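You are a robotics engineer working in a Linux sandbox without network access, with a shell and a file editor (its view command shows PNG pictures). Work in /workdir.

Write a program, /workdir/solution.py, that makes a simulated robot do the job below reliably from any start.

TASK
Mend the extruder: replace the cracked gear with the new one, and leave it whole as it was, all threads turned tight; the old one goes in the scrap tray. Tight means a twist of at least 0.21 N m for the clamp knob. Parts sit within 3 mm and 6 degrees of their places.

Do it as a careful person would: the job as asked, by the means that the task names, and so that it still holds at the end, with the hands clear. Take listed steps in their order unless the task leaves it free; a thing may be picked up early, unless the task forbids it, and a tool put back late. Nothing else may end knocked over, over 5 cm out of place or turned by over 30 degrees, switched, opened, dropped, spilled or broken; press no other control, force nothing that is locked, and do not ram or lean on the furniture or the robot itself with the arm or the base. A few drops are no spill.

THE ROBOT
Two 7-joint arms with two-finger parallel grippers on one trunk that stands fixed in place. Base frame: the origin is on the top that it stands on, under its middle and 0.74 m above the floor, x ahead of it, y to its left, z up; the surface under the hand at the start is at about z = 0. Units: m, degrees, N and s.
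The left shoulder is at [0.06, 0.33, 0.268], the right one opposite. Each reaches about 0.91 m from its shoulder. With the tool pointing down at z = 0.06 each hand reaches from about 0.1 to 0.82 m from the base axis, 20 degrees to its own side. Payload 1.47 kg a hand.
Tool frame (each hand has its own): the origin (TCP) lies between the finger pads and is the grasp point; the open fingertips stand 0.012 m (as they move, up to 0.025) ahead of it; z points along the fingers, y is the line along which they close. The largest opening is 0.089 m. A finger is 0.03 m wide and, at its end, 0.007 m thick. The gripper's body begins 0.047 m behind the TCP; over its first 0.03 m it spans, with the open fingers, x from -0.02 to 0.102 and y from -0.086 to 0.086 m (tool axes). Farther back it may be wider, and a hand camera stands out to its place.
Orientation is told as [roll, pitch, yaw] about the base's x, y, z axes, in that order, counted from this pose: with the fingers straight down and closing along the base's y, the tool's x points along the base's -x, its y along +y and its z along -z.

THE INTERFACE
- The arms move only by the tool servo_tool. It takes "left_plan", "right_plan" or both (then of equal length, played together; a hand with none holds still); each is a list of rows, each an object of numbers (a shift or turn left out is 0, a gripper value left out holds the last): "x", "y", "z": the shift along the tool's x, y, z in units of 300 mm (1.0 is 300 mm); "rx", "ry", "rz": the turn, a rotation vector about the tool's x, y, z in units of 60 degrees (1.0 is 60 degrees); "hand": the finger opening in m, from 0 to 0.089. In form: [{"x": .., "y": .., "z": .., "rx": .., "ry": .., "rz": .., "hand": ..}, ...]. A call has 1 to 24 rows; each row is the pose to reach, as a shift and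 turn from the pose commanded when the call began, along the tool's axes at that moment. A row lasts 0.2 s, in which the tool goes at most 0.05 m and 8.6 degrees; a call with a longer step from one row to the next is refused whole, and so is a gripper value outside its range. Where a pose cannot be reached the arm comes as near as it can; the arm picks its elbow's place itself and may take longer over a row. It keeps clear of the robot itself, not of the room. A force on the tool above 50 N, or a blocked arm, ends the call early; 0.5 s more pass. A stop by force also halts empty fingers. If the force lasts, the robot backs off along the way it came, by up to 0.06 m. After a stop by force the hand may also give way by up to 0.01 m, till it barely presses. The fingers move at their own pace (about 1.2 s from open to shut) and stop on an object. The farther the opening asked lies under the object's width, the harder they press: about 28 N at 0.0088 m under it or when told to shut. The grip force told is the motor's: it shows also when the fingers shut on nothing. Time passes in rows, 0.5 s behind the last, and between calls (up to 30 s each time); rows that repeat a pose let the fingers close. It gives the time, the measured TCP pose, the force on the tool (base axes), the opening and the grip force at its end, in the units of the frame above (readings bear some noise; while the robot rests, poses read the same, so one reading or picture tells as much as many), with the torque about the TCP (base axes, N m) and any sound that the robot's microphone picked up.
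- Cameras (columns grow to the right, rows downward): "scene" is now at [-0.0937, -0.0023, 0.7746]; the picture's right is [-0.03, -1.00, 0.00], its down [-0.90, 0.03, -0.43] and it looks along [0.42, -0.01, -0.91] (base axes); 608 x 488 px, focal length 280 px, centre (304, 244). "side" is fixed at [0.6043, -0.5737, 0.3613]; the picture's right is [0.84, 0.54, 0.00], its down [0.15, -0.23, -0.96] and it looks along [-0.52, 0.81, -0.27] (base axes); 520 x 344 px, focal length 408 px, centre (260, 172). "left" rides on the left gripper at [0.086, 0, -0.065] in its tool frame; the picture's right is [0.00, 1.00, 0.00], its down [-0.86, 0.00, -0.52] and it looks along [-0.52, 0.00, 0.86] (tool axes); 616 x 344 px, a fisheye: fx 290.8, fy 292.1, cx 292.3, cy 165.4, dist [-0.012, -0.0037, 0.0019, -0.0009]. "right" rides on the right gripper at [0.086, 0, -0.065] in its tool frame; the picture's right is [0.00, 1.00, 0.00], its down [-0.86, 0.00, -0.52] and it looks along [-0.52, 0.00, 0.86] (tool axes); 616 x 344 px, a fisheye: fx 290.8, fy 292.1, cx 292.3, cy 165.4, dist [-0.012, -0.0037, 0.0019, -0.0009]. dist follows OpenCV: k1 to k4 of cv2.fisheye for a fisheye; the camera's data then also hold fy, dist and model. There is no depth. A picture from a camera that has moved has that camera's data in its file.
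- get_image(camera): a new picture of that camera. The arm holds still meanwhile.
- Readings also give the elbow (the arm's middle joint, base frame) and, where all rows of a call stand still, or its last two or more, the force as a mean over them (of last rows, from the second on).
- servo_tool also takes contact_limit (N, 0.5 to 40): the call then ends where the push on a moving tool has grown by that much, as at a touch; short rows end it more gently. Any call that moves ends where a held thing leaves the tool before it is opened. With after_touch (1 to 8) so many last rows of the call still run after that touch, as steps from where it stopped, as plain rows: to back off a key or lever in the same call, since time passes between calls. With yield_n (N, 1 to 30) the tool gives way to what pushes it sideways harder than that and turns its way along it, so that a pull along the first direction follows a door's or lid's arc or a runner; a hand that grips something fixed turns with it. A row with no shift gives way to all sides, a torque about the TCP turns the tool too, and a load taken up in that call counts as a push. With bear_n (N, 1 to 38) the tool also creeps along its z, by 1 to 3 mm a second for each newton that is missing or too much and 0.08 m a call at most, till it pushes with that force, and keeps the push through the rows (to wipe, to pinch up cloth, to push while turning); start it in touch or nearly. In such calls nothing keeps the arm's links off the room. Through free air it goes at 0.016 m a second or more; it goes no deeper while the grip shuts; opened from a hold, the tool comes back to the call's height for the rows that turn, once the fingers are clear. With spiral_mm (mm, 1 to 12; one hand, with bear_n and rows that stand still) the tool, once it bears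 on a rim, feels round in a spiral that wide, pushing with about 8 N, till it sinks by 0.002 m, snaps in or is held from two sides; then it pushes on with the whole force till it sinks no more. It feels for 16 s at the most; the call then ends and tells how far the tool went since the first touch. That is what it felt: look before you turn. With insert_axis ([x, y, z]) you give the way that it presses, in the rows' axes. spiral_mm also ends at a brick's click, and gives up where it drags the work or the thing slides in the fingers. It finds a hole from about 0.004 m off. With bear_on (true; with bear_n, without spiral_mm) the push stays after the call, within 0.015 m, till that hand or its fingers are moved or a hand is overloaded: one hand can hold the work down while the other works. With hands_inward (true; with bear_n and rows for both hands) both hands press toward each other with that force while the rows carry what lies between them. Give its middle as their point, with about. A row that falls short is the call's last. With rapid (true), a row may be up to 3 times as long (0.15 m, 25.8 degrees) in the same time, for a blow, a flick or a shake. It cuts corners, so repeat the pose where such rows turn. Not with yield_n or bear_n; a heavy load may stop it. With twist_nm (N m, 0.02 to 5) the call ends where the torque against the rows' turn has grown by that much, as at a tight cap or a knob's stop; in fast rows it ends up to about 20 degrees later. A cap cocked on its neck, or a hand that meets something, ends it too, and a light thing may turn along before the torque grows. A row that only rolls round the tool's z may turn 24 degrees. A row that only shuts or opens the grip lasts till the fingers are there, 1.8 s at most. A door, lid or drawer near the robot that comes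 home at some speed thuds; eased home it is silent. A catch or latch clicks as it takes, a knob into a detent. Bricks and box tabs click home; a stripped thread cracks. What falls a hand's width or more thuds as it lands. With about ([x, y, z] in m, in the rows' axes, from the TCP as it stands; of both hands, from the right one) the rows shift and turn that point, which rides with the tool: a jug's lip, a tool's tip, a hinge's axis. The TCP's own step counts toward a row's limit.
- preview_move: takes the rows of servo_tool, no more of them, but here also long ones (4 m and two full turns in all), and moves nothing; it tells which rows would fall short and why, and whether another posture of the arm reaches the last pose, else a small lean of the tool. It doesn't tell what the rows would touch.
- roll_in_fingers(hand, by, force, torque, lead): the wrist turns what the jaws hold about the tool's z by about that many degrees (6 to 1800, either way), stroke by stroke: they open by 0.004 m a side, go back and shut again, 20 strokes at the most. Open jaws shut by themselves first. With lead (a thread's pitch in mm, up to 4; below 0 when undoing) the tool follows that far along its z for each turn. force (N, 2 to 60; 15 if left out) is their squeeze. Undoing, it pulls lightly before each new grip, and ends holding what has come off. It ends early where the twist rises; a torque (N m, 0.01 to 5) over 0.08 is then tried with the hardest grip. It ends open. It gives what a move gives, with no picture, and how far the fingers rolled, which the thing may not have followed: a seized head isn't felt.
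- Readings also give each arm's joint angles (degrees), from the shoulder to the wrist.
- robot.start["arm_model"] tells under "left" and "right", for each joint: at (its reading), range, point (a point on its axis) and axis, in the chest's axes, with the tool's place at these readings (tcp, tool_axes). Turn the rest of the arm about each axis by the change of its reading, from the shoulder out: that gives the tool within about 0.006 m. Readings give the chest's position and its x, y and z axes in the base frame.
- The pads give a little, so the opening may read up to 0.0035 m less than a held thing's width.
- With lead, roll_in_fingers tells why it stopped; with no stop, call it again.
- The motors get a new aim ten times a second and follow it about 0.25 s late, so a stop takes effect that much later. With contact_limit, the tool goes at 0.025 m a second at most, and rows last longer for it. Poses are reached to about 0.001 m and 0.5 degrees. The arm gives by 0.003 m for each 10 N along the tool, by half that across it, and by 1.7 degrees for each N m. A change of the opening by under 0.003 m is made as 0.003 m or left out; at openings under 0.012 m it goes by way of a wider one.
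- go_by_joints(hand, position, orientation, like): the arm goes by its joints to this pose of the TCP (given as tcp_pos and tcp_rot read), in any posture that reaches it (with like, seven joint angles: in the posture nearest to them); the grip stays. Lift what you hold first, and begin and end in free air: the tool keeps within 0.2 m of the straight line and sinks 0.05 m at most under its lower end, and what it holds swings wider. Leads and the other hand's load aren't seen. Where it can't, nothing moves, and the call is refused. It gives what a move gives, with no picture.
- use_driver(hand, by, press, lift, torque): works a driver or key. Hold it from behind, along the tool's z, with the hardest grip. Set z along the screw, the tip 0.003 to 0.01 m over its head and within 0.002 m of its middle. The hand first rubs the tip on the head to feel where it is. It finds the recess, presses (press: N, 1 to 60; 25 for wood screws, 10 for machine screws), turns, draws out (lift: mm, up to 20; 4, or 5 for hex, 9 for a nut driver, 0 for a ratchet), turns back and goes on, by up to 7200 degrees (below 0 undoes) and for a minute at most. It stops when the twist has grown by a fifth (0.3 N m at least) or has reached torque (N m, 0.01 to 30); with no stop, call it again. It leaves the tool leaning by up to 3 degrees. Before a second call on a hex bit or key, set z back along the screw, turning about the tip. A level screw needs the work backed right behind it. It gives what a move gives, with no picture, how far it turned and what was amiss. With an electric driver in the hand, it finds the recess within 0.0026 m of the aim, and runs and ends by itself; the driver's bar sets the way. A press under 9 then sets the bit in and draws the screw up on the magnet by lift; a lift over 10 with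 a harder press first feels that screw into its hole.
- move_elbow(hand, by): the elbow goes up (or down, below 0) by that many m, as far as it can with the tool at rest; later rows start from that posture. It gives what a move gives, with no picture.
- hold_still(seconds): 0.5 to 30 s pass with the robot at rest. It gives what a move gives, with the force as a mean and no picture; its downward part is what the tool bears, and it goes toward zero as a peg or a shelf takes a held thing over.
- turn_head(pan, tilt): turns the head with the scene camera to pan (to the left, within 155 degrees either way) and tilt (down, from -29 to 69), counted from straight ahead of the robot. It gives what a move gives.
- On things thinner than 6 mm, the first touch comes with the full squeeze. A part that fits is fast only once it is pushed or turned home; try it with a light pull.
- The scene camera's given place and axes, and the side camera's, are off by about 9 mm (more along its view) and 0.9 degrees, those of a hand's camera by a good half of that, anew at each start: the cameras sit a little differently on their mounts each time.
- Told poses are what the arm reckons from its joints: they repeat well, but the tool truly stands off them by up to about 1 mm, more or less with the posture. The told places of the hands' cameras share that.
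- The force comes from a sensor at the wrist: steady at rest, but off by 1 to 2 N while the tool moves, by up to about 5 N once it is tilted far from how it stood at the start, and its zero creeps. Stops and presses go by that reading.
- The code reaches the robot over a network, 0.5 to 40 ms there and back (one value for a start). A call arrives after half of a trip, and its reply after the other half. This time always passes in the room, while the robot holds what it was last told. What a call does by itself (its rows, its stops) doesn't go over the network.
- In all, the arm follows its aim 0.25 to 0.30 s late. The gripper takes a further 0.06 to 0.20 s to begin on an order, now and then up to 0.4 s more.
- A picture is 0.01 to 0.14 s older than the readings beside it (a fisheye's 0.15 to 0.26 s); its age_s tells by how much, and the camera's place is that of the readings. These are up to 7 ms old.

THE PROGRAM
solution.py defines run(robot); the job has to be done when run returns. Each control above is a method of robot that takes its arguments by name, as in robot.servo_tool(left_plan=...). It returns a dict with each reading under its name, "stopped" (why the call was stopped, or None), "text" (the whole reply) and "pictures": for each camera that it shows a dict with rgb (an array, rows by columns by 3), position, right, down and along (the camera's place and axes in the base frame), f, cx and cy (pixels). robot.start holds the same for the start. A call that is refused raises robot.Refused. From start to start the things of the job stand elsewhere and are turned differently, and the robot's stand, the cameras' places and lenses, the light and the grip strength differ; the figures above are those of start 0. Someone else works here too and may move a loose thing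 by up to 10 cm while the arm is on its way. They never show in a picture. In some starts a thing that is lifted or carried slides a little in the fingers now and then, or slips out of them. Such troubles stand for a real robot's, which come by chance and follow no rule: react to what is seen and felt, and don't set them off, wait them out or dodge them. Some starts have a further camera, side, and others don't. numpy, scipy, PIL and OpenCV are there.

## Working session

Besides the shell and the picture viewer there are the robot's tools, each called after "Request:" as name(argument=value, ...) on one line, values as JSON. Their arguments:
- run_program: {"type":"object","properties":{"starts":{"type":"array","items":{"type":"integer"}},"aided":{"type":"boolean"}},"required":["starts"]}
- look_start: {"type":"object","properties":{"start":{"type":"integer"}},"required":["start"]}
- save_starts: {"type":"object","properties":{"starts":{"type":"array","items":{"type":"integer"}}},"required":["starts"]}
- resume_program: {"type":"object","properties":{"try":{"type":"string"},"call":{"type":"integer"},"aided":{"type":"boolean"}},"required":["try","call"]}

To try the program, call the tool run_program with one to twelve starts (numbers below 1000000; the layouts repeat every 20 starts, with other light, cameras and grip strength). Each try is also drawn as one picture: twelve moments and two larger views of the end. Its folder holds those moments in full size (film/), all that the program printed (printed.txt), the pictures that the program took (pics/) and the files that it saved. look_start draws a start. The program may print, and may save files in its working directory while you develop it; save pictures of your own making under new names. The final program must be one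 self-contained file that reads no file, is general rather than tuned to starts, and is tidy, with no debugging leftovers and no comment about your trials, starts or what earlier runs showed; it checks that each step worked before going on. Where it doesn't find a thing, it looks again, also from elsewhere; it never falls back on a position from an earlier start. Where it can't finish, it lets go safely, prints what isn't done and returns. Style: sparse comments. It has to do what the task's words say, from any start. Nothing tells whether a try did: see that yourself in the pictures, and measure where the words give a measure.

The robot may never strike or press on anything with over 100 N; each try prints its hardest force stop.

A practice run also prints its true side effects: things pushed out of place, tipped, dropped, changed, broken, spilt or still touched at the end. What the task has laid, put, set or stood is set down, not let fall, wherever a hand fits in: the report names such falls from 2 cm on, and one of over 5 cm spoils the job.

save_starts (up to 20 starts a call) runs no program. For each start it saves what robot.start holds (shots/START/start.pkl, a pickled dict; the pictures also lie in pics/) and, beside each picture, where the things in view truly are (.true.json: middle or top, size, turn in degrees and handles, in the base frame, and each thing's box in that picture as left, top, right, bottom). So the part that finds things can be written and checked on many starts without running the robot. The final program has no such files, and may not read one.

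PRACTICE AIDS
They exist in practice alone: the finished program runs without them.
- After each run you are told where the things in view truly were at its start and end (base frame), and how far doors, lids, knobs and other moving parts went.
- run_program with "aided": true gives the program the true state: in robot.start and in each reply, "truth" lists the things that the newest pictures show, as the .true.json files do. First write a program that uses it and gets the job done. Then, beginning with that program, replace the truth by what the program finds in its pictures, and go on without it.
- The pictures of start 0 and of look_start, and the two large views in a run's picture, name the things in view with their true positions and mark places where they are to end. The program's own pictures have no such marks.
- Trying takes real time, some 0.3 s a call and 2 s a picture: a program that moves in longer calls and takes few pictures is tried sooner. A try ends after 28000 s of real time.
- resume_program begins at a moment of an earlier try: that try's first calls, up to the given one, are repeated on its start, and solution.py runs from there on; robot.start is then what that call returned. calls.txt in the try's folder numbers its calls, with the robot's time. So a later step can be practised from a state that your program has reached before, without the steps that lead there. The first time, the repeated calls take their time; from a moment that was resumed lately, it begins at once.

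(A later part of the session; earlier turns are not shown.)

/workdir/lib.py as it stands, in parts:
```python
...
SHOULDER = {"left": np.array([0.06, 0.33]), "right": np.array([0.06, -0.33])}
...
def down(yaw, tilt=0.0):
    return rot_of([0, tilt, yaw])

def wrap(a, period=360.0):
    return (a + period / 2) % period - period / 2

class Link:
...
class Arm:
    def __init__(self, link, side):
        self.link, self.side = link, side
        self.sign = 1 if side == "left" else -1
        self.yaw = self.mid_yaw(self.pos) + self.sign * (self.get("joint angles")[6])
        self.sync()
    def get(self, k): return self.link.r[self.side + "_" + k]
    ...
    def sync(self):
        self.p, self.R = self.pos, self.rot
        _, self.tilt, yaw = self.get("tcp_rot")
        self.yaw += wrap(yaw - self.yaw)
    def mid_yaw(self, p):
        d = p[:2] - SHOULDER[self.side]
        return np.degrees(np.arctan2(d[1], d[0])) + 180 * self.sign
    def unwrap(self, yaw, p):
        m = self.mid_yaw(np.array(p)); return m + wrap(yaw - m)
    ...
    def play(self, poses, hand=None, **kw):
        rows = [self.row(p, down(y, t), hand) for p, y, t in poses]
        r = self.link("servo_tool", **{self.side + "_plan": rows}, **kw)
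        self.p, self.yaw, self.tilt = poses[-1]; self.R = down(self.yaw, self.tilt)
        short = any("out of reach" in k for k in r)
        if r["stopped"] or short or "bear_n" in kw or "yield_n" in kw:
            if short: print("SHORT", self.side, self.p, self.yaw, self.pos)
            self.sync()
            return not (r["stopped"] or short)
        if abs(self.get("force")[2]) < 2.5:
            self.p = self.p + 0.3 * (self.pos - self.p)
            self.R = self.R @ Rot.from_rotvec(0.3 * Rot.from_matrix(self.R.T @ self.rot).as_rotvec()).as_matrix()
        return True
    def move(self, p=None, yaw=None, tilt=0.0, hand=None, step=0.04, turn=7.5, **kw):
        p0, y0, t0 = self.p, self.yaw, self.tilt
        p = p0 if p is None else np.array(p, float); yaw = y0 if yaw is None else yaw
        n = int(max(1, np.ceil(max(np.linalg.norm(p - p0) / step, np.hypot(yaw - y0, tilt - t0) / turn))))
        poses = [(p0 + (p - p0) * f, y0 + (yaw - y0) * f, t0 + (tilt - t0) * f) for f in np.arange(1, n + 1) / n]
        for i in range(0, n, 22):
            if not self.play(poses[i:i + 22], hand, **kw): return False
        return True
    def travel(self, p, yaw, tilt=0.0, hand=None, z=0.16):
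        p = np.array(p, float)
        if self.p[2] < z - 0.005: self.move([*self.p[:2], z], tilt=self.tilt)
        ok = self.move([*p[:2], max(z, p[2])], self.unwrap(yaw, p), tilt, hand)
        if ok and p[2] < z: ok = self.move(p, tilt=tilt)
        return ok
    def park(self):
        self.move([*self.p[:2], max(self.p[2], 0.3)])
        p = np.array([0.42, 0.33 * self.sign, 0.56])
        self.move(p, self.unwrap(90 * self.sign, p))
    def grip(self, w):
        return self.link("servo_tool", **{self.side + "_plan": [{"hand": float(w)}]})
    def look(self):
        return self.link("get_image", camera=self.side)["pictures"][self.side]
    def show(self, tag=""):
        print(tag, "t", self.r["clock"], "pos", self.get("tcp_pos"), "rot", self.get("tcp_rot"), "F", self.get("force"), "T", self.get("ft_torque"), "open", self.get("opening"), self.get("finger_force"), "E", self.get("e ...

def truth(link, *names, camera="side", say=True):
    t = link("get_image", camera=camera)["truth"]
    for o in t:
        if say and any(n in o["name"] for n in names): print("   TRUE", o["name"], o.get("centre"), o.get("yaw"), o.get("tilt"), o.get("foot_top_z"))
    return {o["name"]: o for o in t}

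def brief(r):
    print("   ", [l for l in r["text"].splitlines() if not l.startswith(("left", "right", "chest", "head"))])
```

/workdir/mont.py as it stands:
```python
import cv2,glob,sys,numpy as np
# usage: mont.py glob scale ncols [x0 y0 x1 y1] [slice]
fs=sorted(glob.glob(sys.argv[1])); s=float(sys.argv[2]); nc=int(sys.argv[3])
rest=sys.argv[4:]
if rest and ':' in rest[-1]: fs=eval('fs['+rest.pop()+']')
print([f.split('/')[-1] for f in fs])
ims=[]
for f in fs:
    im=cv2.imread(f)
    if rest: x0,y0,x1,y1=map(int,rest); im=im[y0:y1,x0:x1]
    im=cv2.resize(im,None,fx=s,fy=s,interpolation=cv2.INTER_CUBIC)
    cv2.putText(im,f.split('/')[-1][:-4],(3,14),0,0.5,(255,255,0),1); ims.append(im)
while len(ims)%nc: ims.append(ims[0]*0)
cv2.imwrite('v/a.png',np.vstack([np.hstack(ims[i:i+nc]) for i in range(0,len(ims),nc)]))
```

Request:
resume_program(try="008_start0", call=9, aided=true)

```text
start 0: the program ran to its end; ended at 194 s after 5 calls; force stops 0; side effects: ex nut is still touched; picture: runs/009_start0/film.png
truly, at the start (base frame, m): new gear middle [0.21, -0.185, 0.012], turned 141.0 degrees; gear guard middle [0.27, 0.039, 0.088], turned -90.0 degrees; clamp knob middle [0.27, 0.018, 0.099], turned -90.0 degrees; cracked gear middle [0.27, 0.018, 0.072], turned -82.0 degrees; scrap top [0.28, 0.23, 0.004], turned -90.0 degrees; scrap tray middle [0.28, 0.23, 0.014], turned -90.0 degrees; wireless module middle [0.325, -0.31, 0.007], turned -84.0 degrees; stepper driver middle [0.26, -0.315, 0.012], turned 90.0 degrees; stepper driver middle [0.32, -0.375, 0.012], turned -78.0 degrees; stepper driver middle [0.2, -0.315, 0.012], turned 0.0 degrees; stepper driver middle [0.26, -0.375, 0.012], turned -98.0 degrees
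truly, at the end (base frame, m): new gear middle [0.21, -0.185, 0.012], turned 141.0 degrees; gear guard middle [0.27, 0.039, 0.088], turned -90.0 degrees; clamp knob middle [0.27, 0.018, 0.151], turned 89.0 degrees; cracked gear middle [0.27, 0.018, 0.072], turned -82.0 degrees; scrap top [0.28, 0.23, 0.004], turned -90.0 degrees; scrap tray middle [0.28, 0.23, 0.014], turned -90.0 degrees; stepper driver middle [0.26, -0.315, 0.012], turned 90.0 degrees; wireless module middle [0.325, -0.31, 0.007], turned -84.0 degrees; stepper driver middle [0.2, -0.315, 0.012], turned 0.0 degrees; stepper driver middle [0.26, -0.375, 0.012], turned -98.0 degrees; stepper driver middle [0.32, -0.375, 0.012], turned -78.0 degrees; stepper driver middle [0.2, -0.375, 0.012], turned -90.0 degrees
taken
 t 187.3 pos [0.2693, 0.0182, 0.1725] rot [0.1, 0.2, -40.8] F [0.4, 0.1, -0.5] T [0.0, 0.05, 0.01] open 0.03 27.9 E [-0.063, 0.2562, 0.529] stop 
[-12.1, -32.2, 63.2, 139.2, 32.7, 61.2, 169.0]
 t 188.2 pos [0.2694, 0.0184, 0.172] rot [0.1, 0.2, -40.8] F [0.4, 0.0, -0.4] T [0.01, 0.06, 0.01] open 0.03 28.0 E [-0.0388, 0.278, 0.544] stop 
[-4.5, -25.9, 57.2, 140.0, 25.7, 57.8, 174.6]
    ['clock: 188.2']
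 t 189.1 pos [0.2694, 0.0183, 0.1721] rot [0.1, 0.2, -40.8] F [0.3, 0.1, -0.3] T [0.0, 0.04, 0.01] open 0.03 27.6 E [-0.0388, 0.278, 0.544] stop 
[-4.6, -26.0, 57.3, 139.9, 25.7, 57.8, 174.6]
    ['clock: 189.1']
left hand would fall short: row 1 (row 1: the arm would meet the robot's body; short by 0.119 m and 105.0 degrees; another posture of the arm reaches the last pose) ['stopped', 'text', 'left hand would fall short', 'truth', 'pictures']
 t 194.0 pos [0.2699, 0.0183, 0.172] rot [-0.1, 0.0, 90.1] F [0.1, -0.1, 0.0] T [0.02, 0.01, 0.01] open 0.03 28.1 E [0.0461, 0.3442, 0.5649] stop 
[53.0, -14.0, 3.0, 141.4, 0.8, 52.6, -34.5]
    ['clock: 194.0']
```

```bash
cd /workdir; python3 - <<'EOF'
s=open('lib.py').read()
s=s.replace('''        self.yaw = self.mid_yaw(self.pos) + self.sign * (self.get("joint angles")[6])
        self.sync()''','''        self.sync()''')
s=s.replace('''        self.yaw += wrap(yaw - self.yaw)''','''        wound = self.mid_yaw(self.p) + self.sign * self.get("joint angles")[6]
        self.yaw = wound + wrap(yaw - wound)''')
s=s.replace('''            if short: print("SHORT", self.side, self.p, self.yaw, self.pos)''','''            if short: raise RuntimeError(("SHORT", self.side, self.p, self.yaw, self.pos))''')
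s=s.replace('''self.get("finger_force"), "E"''','''self.get("finger_force"), "J", [round(j) for j in self.get("joint angles")], "E"''')
open('lib.py','w').write(s)
EOF
cat > t.py <<'EOF'

def set_down(a, z, opening):
    a.move([*a.p[:2], z + 0.012])
    a.move([*a.p[:2], z - 0.006], step=0.002, contact_limit=3); a.show("down")
    a.grip(opening)

def run(robot):
    link = Link(robot)
    k = np.array([0.27, 0.018, 0.099]); g = np.array([0.21, -0.185, 0]); tr = np.array([0.28, 0.23, 0])
    gd = np.array([0.27, 0.039, 0])
    a, b = Arm(link, "left"), Arm(link, "right")
    print(a.yaw, b.yaw)
    ks = np.array([k[0] + 0.11, k[1] - 0.1, 0.16])
    a.travel(ks, 90); set_down(a, 0.028, 0.045)
    a.travel([gd[0], gd[1], 0.16], 90, hand=0.07); a.look()
    a.move([gd[0], gd[1], 0.104], step=0.01); a.grip(0.043); a.show("guard"); a.look()
    a.move(a.p + [0, 0, 0.03], step=0.003, contact_limit=15); a.show("lift")
    gs = np.array([k[0] + 0.12, k[1] + 0.02, 0.16])
    a.travel(gs, 90); a.look(); set_down(a, 0.023, 0.07)
    a.travel([k[0], k[1], 0.16], 90, hand=0.04); a.look()
    a.move([k[0], k[1], 0.097], step=0.01); a.grip(0.013); a.show("gear"); a.look()
    a.move(a.p + [0, 0, 0.045], step=0.003, contact_limit=30); a.show("lift")
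    a.travel([tr[0], tr[1], 0.16], 90); a.look(); set_down(a, 0.041, 0.04)
    a.travel([g[0], g[1], 0.16], 90, hand=0.04); a.show("over gear"); a.look()
    a.travel([g[0], g[1], 0.16], 0)
    a.move([g[0], g[1], 0.07]); a.look()
    a.move([g[0], g[1], 0.037], step=0.01); a.grip(0.013); a.show("new gear"); a.look()
    a.travel([k[0], k[1], 0.15], 90); a.look()
    truth(link, "gear", "knob")
EOF
cat lib.py t.py > solution.py
```

```text
(no output)
```

Request:
resume_program(try="008_start0", call=9, aided=true)

```text
start 0: the program ran to its end; ended at 251 s after 46 calls; force stops 0; side effects: ex gear is still touched; pressed on wallx+ with the arm or base; picture: runs/010_start0/film.png
truly, at the start (base frame, m): new gear middle [0.21, -0.185, 0.012], turned 141.0 degrees; gear guard middle [0.27, 0.039, 0.088], turned -90.0 degrees; clamp knob middle [0.27, 0.018, 0.099], turned -90.0 degrees; cracked gear middle [0.27, 0.018, 0.072], turned -82.0 degrees; scrap top [0.28, 0.23, 0.004], turned -90.0 degrees; scrap tray middle [0.28, 0.23, 0.014], turned -90.0 degrees; wireless module middle [0.325, -0.31, 0.007], turned -84.0 degrees; stepper driver middle [0.26, -0.315, 0.012], turned 90.0 degrees; stepper driver middle [0.32, -0.375, 0.012], turned -78.0 degrees; stepper driver middle [0.2, -0.315, 0.012], turned 0.0 degrees; stepper driver middle [0.26, -0.375, 0.012], turned -98.0 degrees
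truly, at the end (base frame, m): new gear middle [0.27, 0.018, 0.124], turned -129.0 degrees; gear guard middle [0.39, 0.037, 0.004], turned -90.0 degrees; clamp knob middle [0.38, -0.082, 0.007], turned 89.0 degrees; cracked gear middle [0.285, 0.212, 0.016], turned -82.0 degrees; scrap top [0.28, 0.23, 0.004], turned -90.0 degrees; scrap tray middle [0.28, 0.23, 0.014], turned -90.0 degrees; stepper driver middle [0.26, -0.315, 0.012], turned 90.0 degrees; wireless module middle [0.325, -0.31, 0.007], turned -84.0 degrees; stepper driver middle [0.2, -0.315, 0.012], turned 0.0 degrees; stepper driver middle [0.26, -0.375, 0.012], turned -98.0 degrees; stepper driver middle [0.32, -0.375, 0.012], turned -78.0 degrees; stepper driver middle [0.2, -0.375, 0.012], turned -90.0 degrees
319.2 -90.19999999999999
down t 198.0 pos [0.3802, -0.0821, 0.0277] rot [0.2, 0.0, 89.8] F [0.2, -0.1, 0.3] T [-0.01, 0.01, 0.01] open 0.03 27.9 J [2, 44, 55, 113, -48, 50, -6] E [0.2841, 0.2799, 0.4579] stop stopped in row 8 (left hand): the force on the tool changed 
guard t 205.2 pos [0.2698, 0.0392, 0.1042] rot [0.2, 0.0, 90.3] F [0.1, 0.1, -0.1] T [0.0, 0.03, 0.01] open 0.0519 22.5 J [-55, 27, 108, 148, -36, 48, -8] E [0.1698, 0.3991, 0.5362] stop 
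lift t 208.0 pos [0.2695, 0.0394, 0.1346] rot [0.2, 0.0, 90.3] F [0.2, -0.1, -0.6] T [0.02, 0.04, 0.02] open 0.0519 22.4 J [-59, 32, 114, 146, -36, 54, -8] E [0.171, 0.4199, 0.529] stop 
down t 213.8 pos [0.3899, 0.0378, 0.0227] rot [0.0, 0.0, 90.0] F [0.1, 0.1, 0.4] T [-0.03, 0.04, 0.02] open 0.0519 23.0 J [-21, 35, 61, 132, -49, 41, -14] E [0.252, 0.3539, 0.4938] stop stopped in row 8 (left hand): the force on the tool changed 
gear t 221.1 pos [0.2697, 0.0179, 0.0967] rot [0.0, -0.1, 90.0] F [0.4, 0.0, 0.1] T [0.0, 0.03, 0.03] open 0.0226 24.9 J [-48, 20, 103, 145, -29, 43, -12] E [0.1559, 0.3599, 0.5479] stop 
lift t 224.9 pos [0.2696, 0.0179, 0.1419] rot [0.0, -0.1, 90.0] F [0.2, 0.1, -0.5] T [-0.02, 0.02, 0.01] open 0.0226 25.0 J [-56, 27, 114, 142, -31, 54, -10] E [0.163, 0.396, 0.5389] stop 
down t 232.2 pos [0.2869, 0.1843, 0.063] rot [-0.1, 0.7, 90.2] F [-0.3, -0.2, 1.4] T [-0.01, 0.06, 0.01] open 0.0226 24.8 J [-91, 41, 113, 165, -54, 47, -20] E [0.105, 0.5057, 0.504] stop stopped in row 2 (left hand): the force on the tool changed 
over gear t 237.9 pos [0.211, -0.1845, 0.1596] rot [0.1, -0.2, 90.2] F [0.2, -0.1, -0.1] T [0.01, 0.01, 0.01] open 0.0402 0.0 J [-60, -26, 127, 107, 24, 60, -32] E [0.0179, 0.1751, 0.519] stop 
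new gear t 245.6 pos [0.2095, -0.1849, 0.0366] rot [0.1, 0.0, 0.1] F [0.1, 0.0, -0.1] T [0.02, 0.02, 0.01] open 0.0226 25.1 J [-77, -33, 149, 112, 25, 42, -123] E [0.0421, 0.1328, 0.4899] stop 
   TRUE new gear [0.27, 0.018, 0.124] -129.0 0 [0.113, 0.136]
   TRUE gear guard [0.39, 0.037, 0.004] -90.0 0 [0.0, 0.008]
   TRUE clamp knob [0.38, -0.082, 0.007] 89.0 0 [0.0, 0.014]
   TRUE cracked gear [0.285, 0.212, 0.016] -82.0 0 [0.004, 0.027]
```

```bash
cd /workdir; d=$(ls -d runs/* | tail -1); tail -1 $d/calls.txt;  python3 mont.py "$d/pics/*left.png" 1.4 4 130 20 470 344 -10:
```

```text
55 250.7 s get_image
['025_left.png', '028_left.png', '033_left.png', '039_left.png', '043_left.png', '047_left.png', '054_left.png', '057_left.png', '060_left.png', '065_left.png']
```

View /workdir/v/a.png

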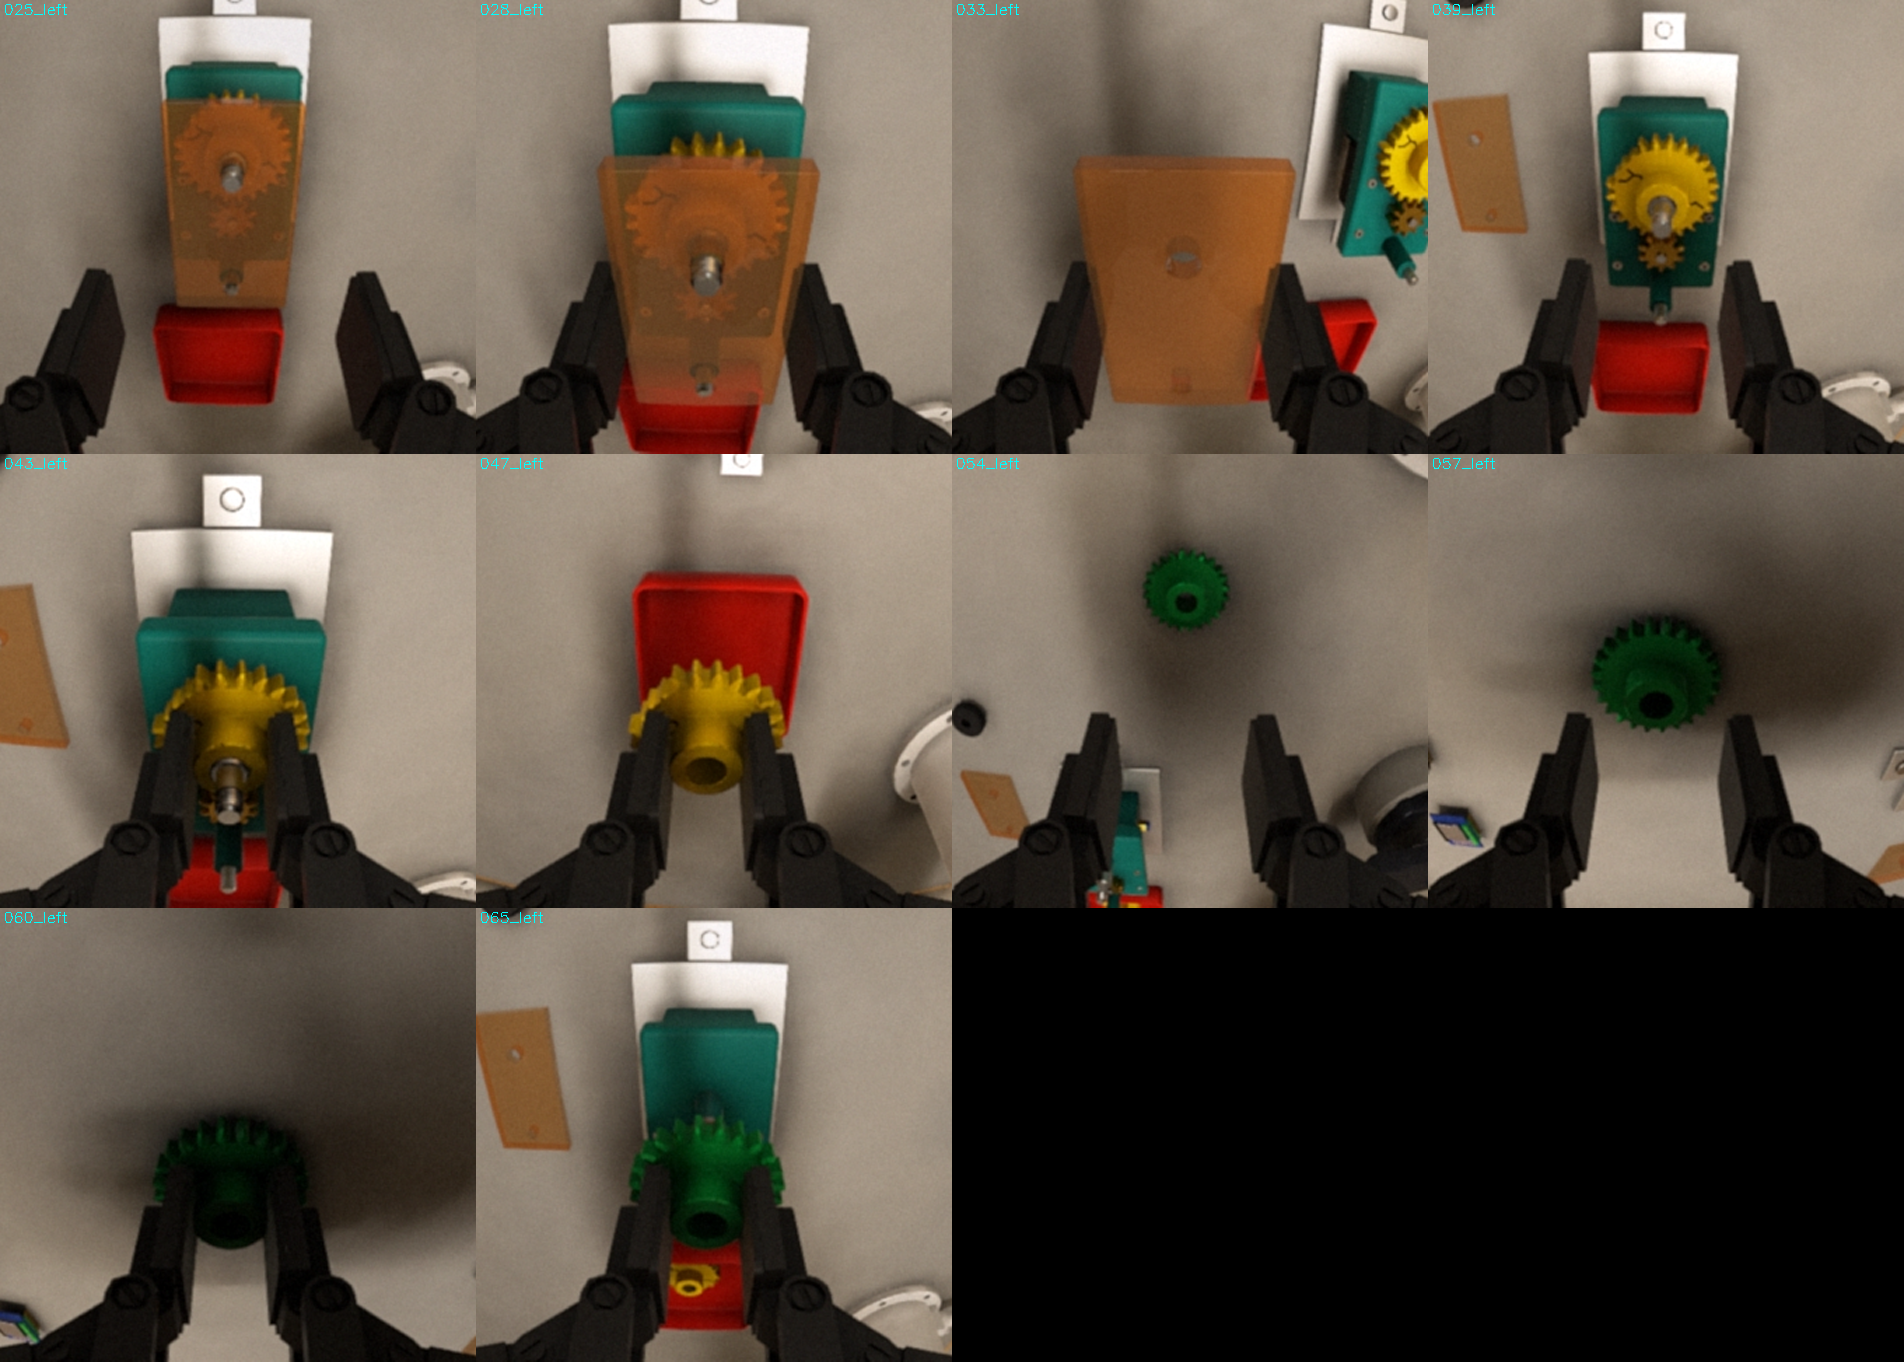

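```bash
cd /workdir; python3 - <<'EOF'
s=open('lib.py').read()
s=s.replace('''    def park(self):''','''    def posture(self, p, yaw):
        d = p[:2] - SHOULDER[self.side]
        r, h = np.hypot(*d) - 0.076, p[2] - 0.021
        c = np.hypot(r, h); a, b = 0.2977, 0.3512
        j2 = np.degrees(np.arctan2(r, h) - np.arccos(np.clip((a * a + c * c - b * b) / (2 * a * c), -1, 1))) - 10.2
        j4 = 202.9 - np.degrees(np.arccos(np.clip((a * a + b * b - c * c) / (2 * a * b), -1, 1)))
        return [-self.sign * np.degrees(np.arctan2(d[1], d[0])), j2, 0, j4, 0, 180 - j4 - j2, self.sign * (yaw - self.mid_yaw(p))]
    def jump(self, p, yaw):
        p = np.array(p, float); yaw = self.unwrap(yaw, p)
        like = [float(v) for v in self.posture(p, yaw)]
        self.link("go_by_joints", hand=self.side, position=[float(v) for v in p], orientation=[0.0, 0.0, float(wrap(yaw))], like=like)
        print("like", np.round(like), self.get("joint angles"), self.pos - p, self.r["clock"])
        self.sync()
        if not self.r["stopped"]: self.p, self.yaw, self.tilt, self.R = p, yaw, 0.0, down(yaw)
    def park(self):''')
open('lib.py','w').write(s)
EOF
cat > t.py <<'EOF'

def run(robot):
    link = Link(robot)
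    k = np.array([0.27, 0.018, 0.099])
    a, b = Arm(link, "left"), Arm(link, "right")
    a.move([k[0], k[1], 0.2]); a.jump([k[0], k[1], 0.2], 90); a.show()
    a.move([k[0], k[1], 0.145])
    a.move([k[0], k[1], 0.092], step=0.003, contact_limit=4); a.show("in"); a.look(); truth(link, "new gear")
    for i in range(2):
        y = a.yaw
        a.play([(a.p, y + d, 0) for d in (0, 2, 4, 6, 8, 10, 12, 14, 16, 16)], bear_n=5); a.show("mesh"); brief(a.r); a.look(); truth(link, "new gear")
    a.grip(0.04); truth(link, "new gear")
    a.travel([0.39, 0.037, 0.16], 90, hand=0.07)
    a.move([0.39, 0.037, 0.04]); a.move([0.39, 0.037, 0.0235], step=0.005); a.grip(0.04); a.show("guard"); a.look()
    a.travel([0.27, 0.039, 0.14], 90); truth(link, "guard"); a.look()
    a.move([0.27, 0.039, 0.10], step=0.003, contact_limit=4); a.show("in"); a.look(); truth(link, "guard")
    a.grip(0.07); truth(link, "guard")
    a.travel([0.38, -0.082, 0.16], 90, hand=0.045)
    a.move([0.38, -0.082, 0.05]); a.move([0.38, -0.082, 0.027], step=0.005); a.grip(0.02); a.show("knob"); a.look()
    a.travel([0.27, 0.018, 0.145], 240); truth(link, "knob"); a.look()
    a.move([0.27, 0.018, 0.115], step=0.002, contact_limit=4); a.show("in"); a.look(); truth(link, "knob")
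EOF
cat lib.py t.py > solution.py
```

```text
(no output)
```

Request:
resume_program(try="010_start0", call=55, aided=true)

```text
start 0: the program crashed; ended at 252 s after 2 calls; force stops 0; side effects: ex gear is still touched; pressed on wallx+ with the arm or base; picture: runs/011_start0/film.png
truly, at the start (base frame, m): new gear middle [0.21, -0.185, 0.012], turned 141.0 degrees; gear guard middle [0.27, 0.039, 0.088], turned -90.0 degrees; clamp knob middle [0.27, 0.018, 0.099], turned -90.0 degrees; cracked gear middle [0.27, 0.018, 0.072], turned -82.0 degrees; scrap top [0.28, 0.23, 0.004], turned -90.0 degrees; scrap tray middle [0.28, 0.23, 0.014], turned -90.0 degrees; wireless module middle [0.325, -0.31, 0.007], turned -84.0 degrees; stepper driver middle [0.26, -0.315, 0.012], turned 90.0 degrees; stepper driver middle [0.32, -0.375, 0.012], turned -78.0 degrees; stepper driver middle [0.2, -0.315, 0.012], turned 0.0 degrees; stepper driver middle [0.26, -0.375, 0.012], turned -98.0 degrees
truly, at the end (base frame, m): new gear middle [0.27, 0.018, 0.176], turned -129.0 degrees; gear guard middle [0.39, 0.037, 0.004], turned -90.0 degrees; clamp knob middle [0.38, -0.082, 0.007], turned 89.0 degrees; cracked gear middle [0.285, 0.212, 0.016], turned -82.0 degrees; scrap top [0.28, 0.23, 0.004], turned -90.0 degrees; scrap tray middle [0.28, 0.23, 0.014], turned -90.0 degrees; stepper driver middle [0.26, -0.315, 0.012], turned 90.0 degrees; wireless module middle [0.325, -0.31, 0.007], turned -84.0 degrees; stepper driver middle [0.2, -0.315, 0.012], turned 0.0 degrees; stepper driver middle [0.26, -0.375, 0.012], turned -98.0 degrees; stepper driver middle [0.32, -0.375, 0.012], turned -78.0 degrees; stepper driver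 middle [0.2, -0.375, 0.012], turned -90.0 degrees
Traceback (most recent call last):
  File "solution.py", line 115, in run
    a.move([k[0], k[1], 0.2]); a.jump([k[0], k[1], 0.2], 90); a.show()
                               ~~~~~~^^^^^^^^^^^^^^^^^^^^^^^
  File "solution.py", line 87, in jump
    self.link("go_by_joints", hand=self.side, position=[float(v) for v in p], orientation=[0.0, 0.0, float(wrap(yaw))], like=like)
    ~~~~~~~~~^^^^^^^^^^^^^^^^^^^^^^^^^^^^^^^^^^^^^^^^^^^^^^^^^^^^^^^^^^^^^^^^^^^^^^^^^^^^^^^^^^^^^^^^^^^^^^^^^^^^^^^^^^^^^^^^^^^^^
  File "solution.py", line 20, in __call__
    self.r = getattr(self.robot, name)(**kw)
             ~~~~~~~~~~~~~~~~~~~~~~~~~^^^^^^
Refused: it found no way there; nothing moved
```

```bash
cd /workdir; d=$(ls -d runs/* | tail -1); tail -1 $d/calls.txt; head -8 $d/printed.txt | cut -c1-250
```

```text
56 251.7 s servo_tool
Traceback (most recent call last):
  File "solution.py", line 115, in run
    a.move([k[0], k[1], 0.2]); a.jump([k[0], k[1], 0.2], 90); a.show()
                               ~~~~~~^^^^^^^^^^^^^^^^^^^^^^^
```

```bash
cd /workdir; python3 - <<'EOF'
s=open('lib.py').read()
s=s.replace('''        ok = self.move([*p[:2], max(z, p[2])], self.unwrap(yaw, p), tilt, hand)
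''','''        if hand is not None: self.grip(hand)
        self.jump([*p[:2], max(z, p[2])], yaw); ok = True
''')
s=s.replace('''        self.move(p, self.unwrap(90 * self.sign, p))''','''        self.jump(p, 90 * self.sign)''')
s=s.replace('''np.round(like), self.get("joint angles"), self.pos - p,''','''np.round(np.array(self.get("joint angles")) - like), np.round((self.pos - p) * 1000, 1),''')
open('lib.py','w').write(s)
EOF
cat > t.py <<'EOF'

def set_down(a, z, opening):
    a.move([*a.p[:2], z + 0.012])
    a.move([*a.p[:2], z - 0.006], step=0.002, contact_limit=3); a.show("down")
    a.grip(opening)

def run(robot):
    link = Link(robot)
    T = {o["name"]: o for o in robot.start["truth"]}
    k = np.array(T["clamp knob"]["centre"]); g = np.array(T["new gear"]["centre"]); tr = np.array(T["scrap tray"]["centre"])
    gd = np.array(T["gear guard"]["centre"])
    a, b = Arm(link, "left"), Arm(link, "right")
    b.park(); b.show("park")
    mid = a.mid_yaw(k)
    a.travel([k[0], k[1], 0.16], mid - 120, hand=0.04); a.look()
    z = 0.1195
    a.move([k[0], k[1], z], step=0.01); a.show("at knob")
    for i in range(12):
        a.grip(0.02); a.show("grip")
        if i == 0:
            for j in range(6):
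                a.move(yaw=a.yaw + 1, turn=1); a.show("loosen")
        z += 0.00125 * 240 / 360
        a.move([k[0], k[1], z], mid + 120, turn=20); a.show("turned")
        free = a.move([k[0], k[1], z + 0.004], step=0.001, contact_limit=4); a.show("pulled")
        if free: break
        a.move([k[0], k[1], z]); a.grip(0.04)
        a.move([k[0], k[1], z], mid - 120, turn=20)
    truth(link, "knob")
    a.look()
    ks = np.array([k[0] + 0.11, k[1] - 0.1, 0.16])
    a.travel(ks, 90); set_down(a, 0.028, 0.045)
    a.travel([gd[0], gd[1], 0.16], 90, hand=0.07); a.look()
    a.move([gd[0], gd[1], 0.104], step=0.01); a.grip(0.043); a.show("guard"); a.look()
    a.move(a.p + [0, 0, 0.03], step=0.003, contact_limit=15); a.show("lift")
    gs = np.array([k[0] + 0.12, k[1] + 0.02, 0.16])
    a.travel(gs, 90); a.look(); set_down(a, 0.023, 0.07)
    a.travel([k[0], k[1], 0.16], 90, hand=0.04); a.look()
    a.move([k[0], k[1], 0.097], step=0.01); a.grip(0.013); a.show("gear"); a.look()
    a.move(a.p + [0, 0, 0.045], step=0.003, contact_limit=30); a.show("lift")
    a.travel([tr[0], tr[1], 0.16], 90); a.show("tray"); a.look(); set_down(a, 0.041, 0.04)
    a.travel([g[0], g[1], 0.16], 0, hand=0.04); a.show("over gear"); a.look()
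    a.move([g[0], g[1], 0.07]); a.look()
    a.move([g[0], g[1], 0.037], step=0.01); a.grip(0.013); a.show("new gear"); a.look()
    a.travel([k[0], k[1], 0.16], 90); a.look()
    truth(link, "gear", "knob")
    a.move([k[0], k[1], 0.145])
    a.move([k[0], k[1], 0.092], step=0.003, contact_limit=4); a.show("in"); a.look(); truth(link, "new gear")
    for i in range(2):
        y = a.yaw
        a.play([(a.p, y + d, 0) for d in (0, 2, 4, 6, 8, 10, 12, 14, 16, 16)], bear_n=5); a.show("mesh"); brief(a.r); a.look(); truth(link, "new gear")
    a.grip(0.04); truth(link, "new gear")
    a.travel(gs, 90, hand=0.07)
    a.move([*gs[:2], 0.04]); a.move([*gs[:2], 0.0235], step=0.005); a.grip(0.04); a.show("guard"); a.look()
    a.travel([gd[0], gd[1], 0.14], 90); truth(link, "guard"); a.look()
    a.move([gd[0], gd[1], 0.10], step=0.003, contact_limit=4); a.show("in"); a.look(); truth(link, "guard")
    a.grip(0.07); truth(link, "guard")
    a.travel(ks, 90, hand=0.045)
    a.move([*ks[:2], 0.05]); a.move([*ks[:2], 0.027], step=0.005); a.grip(0.02); a.show("knob"); a.look()
    a.travel([k[0], k[1], 0.145], mid + 120); truth(link, "knob"); a.look()
    a.move([k[0], k[1], 0.115], step=0.002, contact_limit=4); a.show("in"); a.look(); truth(link, "knob")
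EOF
cat lib.py t.py > solution.py
```

```text
(no output)
```

Request:
run_program(starts=[0], aided=true)

```text
start 0: the program ran to its end; ended at 221 s after 161 calls; force stops 0; side effects: ex nut is still touched; picture: runs/012_start0/film.png
truly, at the start (base frame, m): new gear middle [0.21, -0.185, 0.012], turned 141.0 degrees; gear guard middle [0.27, 0.039, 0.088], turned -90.0 degrees; clamp knob middle [0.27, 0.018, 0.099], turned -90.0 degrees; cracked gear middle [0.27, 0.018, 0.072], turned -82.0 degrees; scrap top [0.28, 0.23, 0.004], turned -90.0 degrees; scrap tray middle [0.28, 0.23, 0.014], turned -90.0 degrees; wireless module middle [0.325, -0.31, 0.007], turned -84.0 degrees; stepper driver middle [0.26, -0.315, 0.012], turned 90.0 degrees; stepper driver middle [0.32, -0.375, 0.012], turned -78.0 degrees; stepper driver middle [0.2, -0.315, 0.012], turned 0.0 degrees; stepper driver middle [0.26, -0.375, 0.012], turned -98.0 degrees
truly, at the end (base frame, m): new gear middle [0.27, 0.018, 0.072], turned -126.0 degrees; gear guard middle [0.27, 0.039, 0.088], turned -90.0 degrees; clamp knob middle [0.27, 0.018, 0.106], turned 147.0 degrees; cracked gear middle [0.28, 0.229, 0.016], turned -82.0 degrees; scrap top [0.28, 0.23, 0.004], turned -90.0 degrees; scrap tray middle [0.28, 0.23, 0.014], turned -90.0 degrees; stepper driver middle [0.26, -0.315, 0.012], turned 90.0 degrees; wireless module middle [0.325, -0.31, 0.007], turned -84.0 degrees; stepper driver middle [0.2, -0.315, 0.012], turned 0.0 degrees; stepper driver middle [0.26, -0.375, 0.012], turned -98.0 degrees; stepper driver middle [0.32, -0.375, 0.012], turned -78.0 degrees; stepper driver middle [0.2, -0.375, 0.012], turned -90.0 degrees
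-129.0 0 [0.123, 0.146]
   TRUE gear guard [0.39, 0.038, 0.004] -90.0 0 [0.0, 0.008]
   TRUE clamp knob [0.38, -0.083, 0.007] -4.0 0 [0.0, 0.014]
   TRUE cracked gear [0.28, 0.229, 0.016] -82.0 0 [0.004, 0.027]
in t 181.1 pos [0.2702, 0.0181, 0.0973] rot [0.1, 0.1, 90.2] F [0.0, 0.0, 0.8] T [0.02, 0.01, 0.01] open 0.0226 25.1 J [54, -5, 2, 147, 0, 38, -34] E [0.0739, 0.307, 0.565] stop stopped in row 18 (left hand): the force on the tool changed
   TRUE new gear [0.27, 0.018, 0.072] -128.0 0 [0.06, 0.083]
mesh t 183.7 pos [0.2704, 0.0171, 0.0967] rot [-0.2, 0.0, 106.0] F [-0.9, 0.0, 3.9] T [0.02, 0.04, -0.08] open 0.0226 25.0 J [53, -5, 3, 147, 0, 38, -18] E [0.0741, 0.306, 0.5639] stop 
    ['clock: 183.7']
   TRUE new gear [0.27, 0.018, 0.072] -126.0 0 [0.06, 0.083]
mesh t 186.3 pos [0.2707, 0.0173, 0.0954] rot [0.2, 0.2, 121.9] F [0.0, 1.0, 5.6] T [0.05, 0.0, -0.07] open 0.0226 24.9 J [52, -5, 4, 147, 1, 38, -3] E [0.075, 0.3051, 0.5642] stop 
    ['clock: 186.3']
   TRUE new gear [0.27, 0.018, 0.072] -126.0 0 [0.06, 0.083]
   TRUE new gear [0.27, 0.018, 0.072] -126.0 0 [0.06, 0.083]
like [ 5.  0. -5.  0. -0. -0.  0.] [0.5 0.2 0. ] 192.2
guard t 196.3 pos [0.3904, 0.0378, 0.0236] rot [0.0, 0.0, 90.1] F [0.1, 0.2, 0.3] T [0.01, 0.03, 0.0] open 0.0519 28.2 J [40, 16, 2, 135, -1, 29, -48] E [0.1607, 0.2438, 0.5339] stop 
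like [-2.  0.  2. -0.  1. -0. -0.] [ 0.7  0.  -0.4] 199.5
   TRUE gear guard [0.271, 0.039, 0.12] -90.0 0 [0.116, 0.124]
in t 202.7 pos [0.2707, 0.0387, 0.1223] rot [0.0, 0.0, 90.1] F [-0.3, 0.2, -0.4] T [-0.01, 0.02, 0.01] open 0.0519 28.0 J [52, -12, 2, 148, 1, 43, -36] E [0.054, 0.3351, 0.5659] stop stopped in row 9 (left hand): the force on the tool changed 
   TRUE gear guard [0.271, 0.038, 0.103] -90.0 0 [0.099, 0.107]
   TRUE gear guard [0.27, 0.039, 0.088] -90.0 0 [0.084, 0.092]
like [-2.  0.  2.  0. -1. -0.  1.] [-0.4 -0.3 -0.4] 208.2
knob t 212.3 pos [0.3799, -0.0818, 0.027] rot [0.0, 0.1, 90.1] F [0.1, 0.0, 0.1] T [0.01, 0.01, 0.0] open 0.03 25.0 J [50, 27, 3, 117, -2, 36, -36] E [0.1749, 0.191, 0.5049] stop 
like [-3. -0.  3.  0.  1.  0. -1.] [-0.2  0.5  0.3] 217.5
   TRUE clamp knob [0.27, 0.019, 0.125] 150.0 0 [0.118, 0.132]
in t 221.0 pos [0.27, 0.0174, 0.1266] rot [-0.1, 0.1, -116.1] F [0.1, -0.6, 0.6] T [0.09, 0.02, 0.01] open 0.0296 24.8 J [52, -9, 4, 145, 1, 44, 119] E [0.0612, 0.3231, 0.5659] stop stopped in row 11 (left hand): the force on the tool changed
   TRUE clamp knob [0.27, 0.018, 0.106] 147.0 0 [0.099, 0.113]
```

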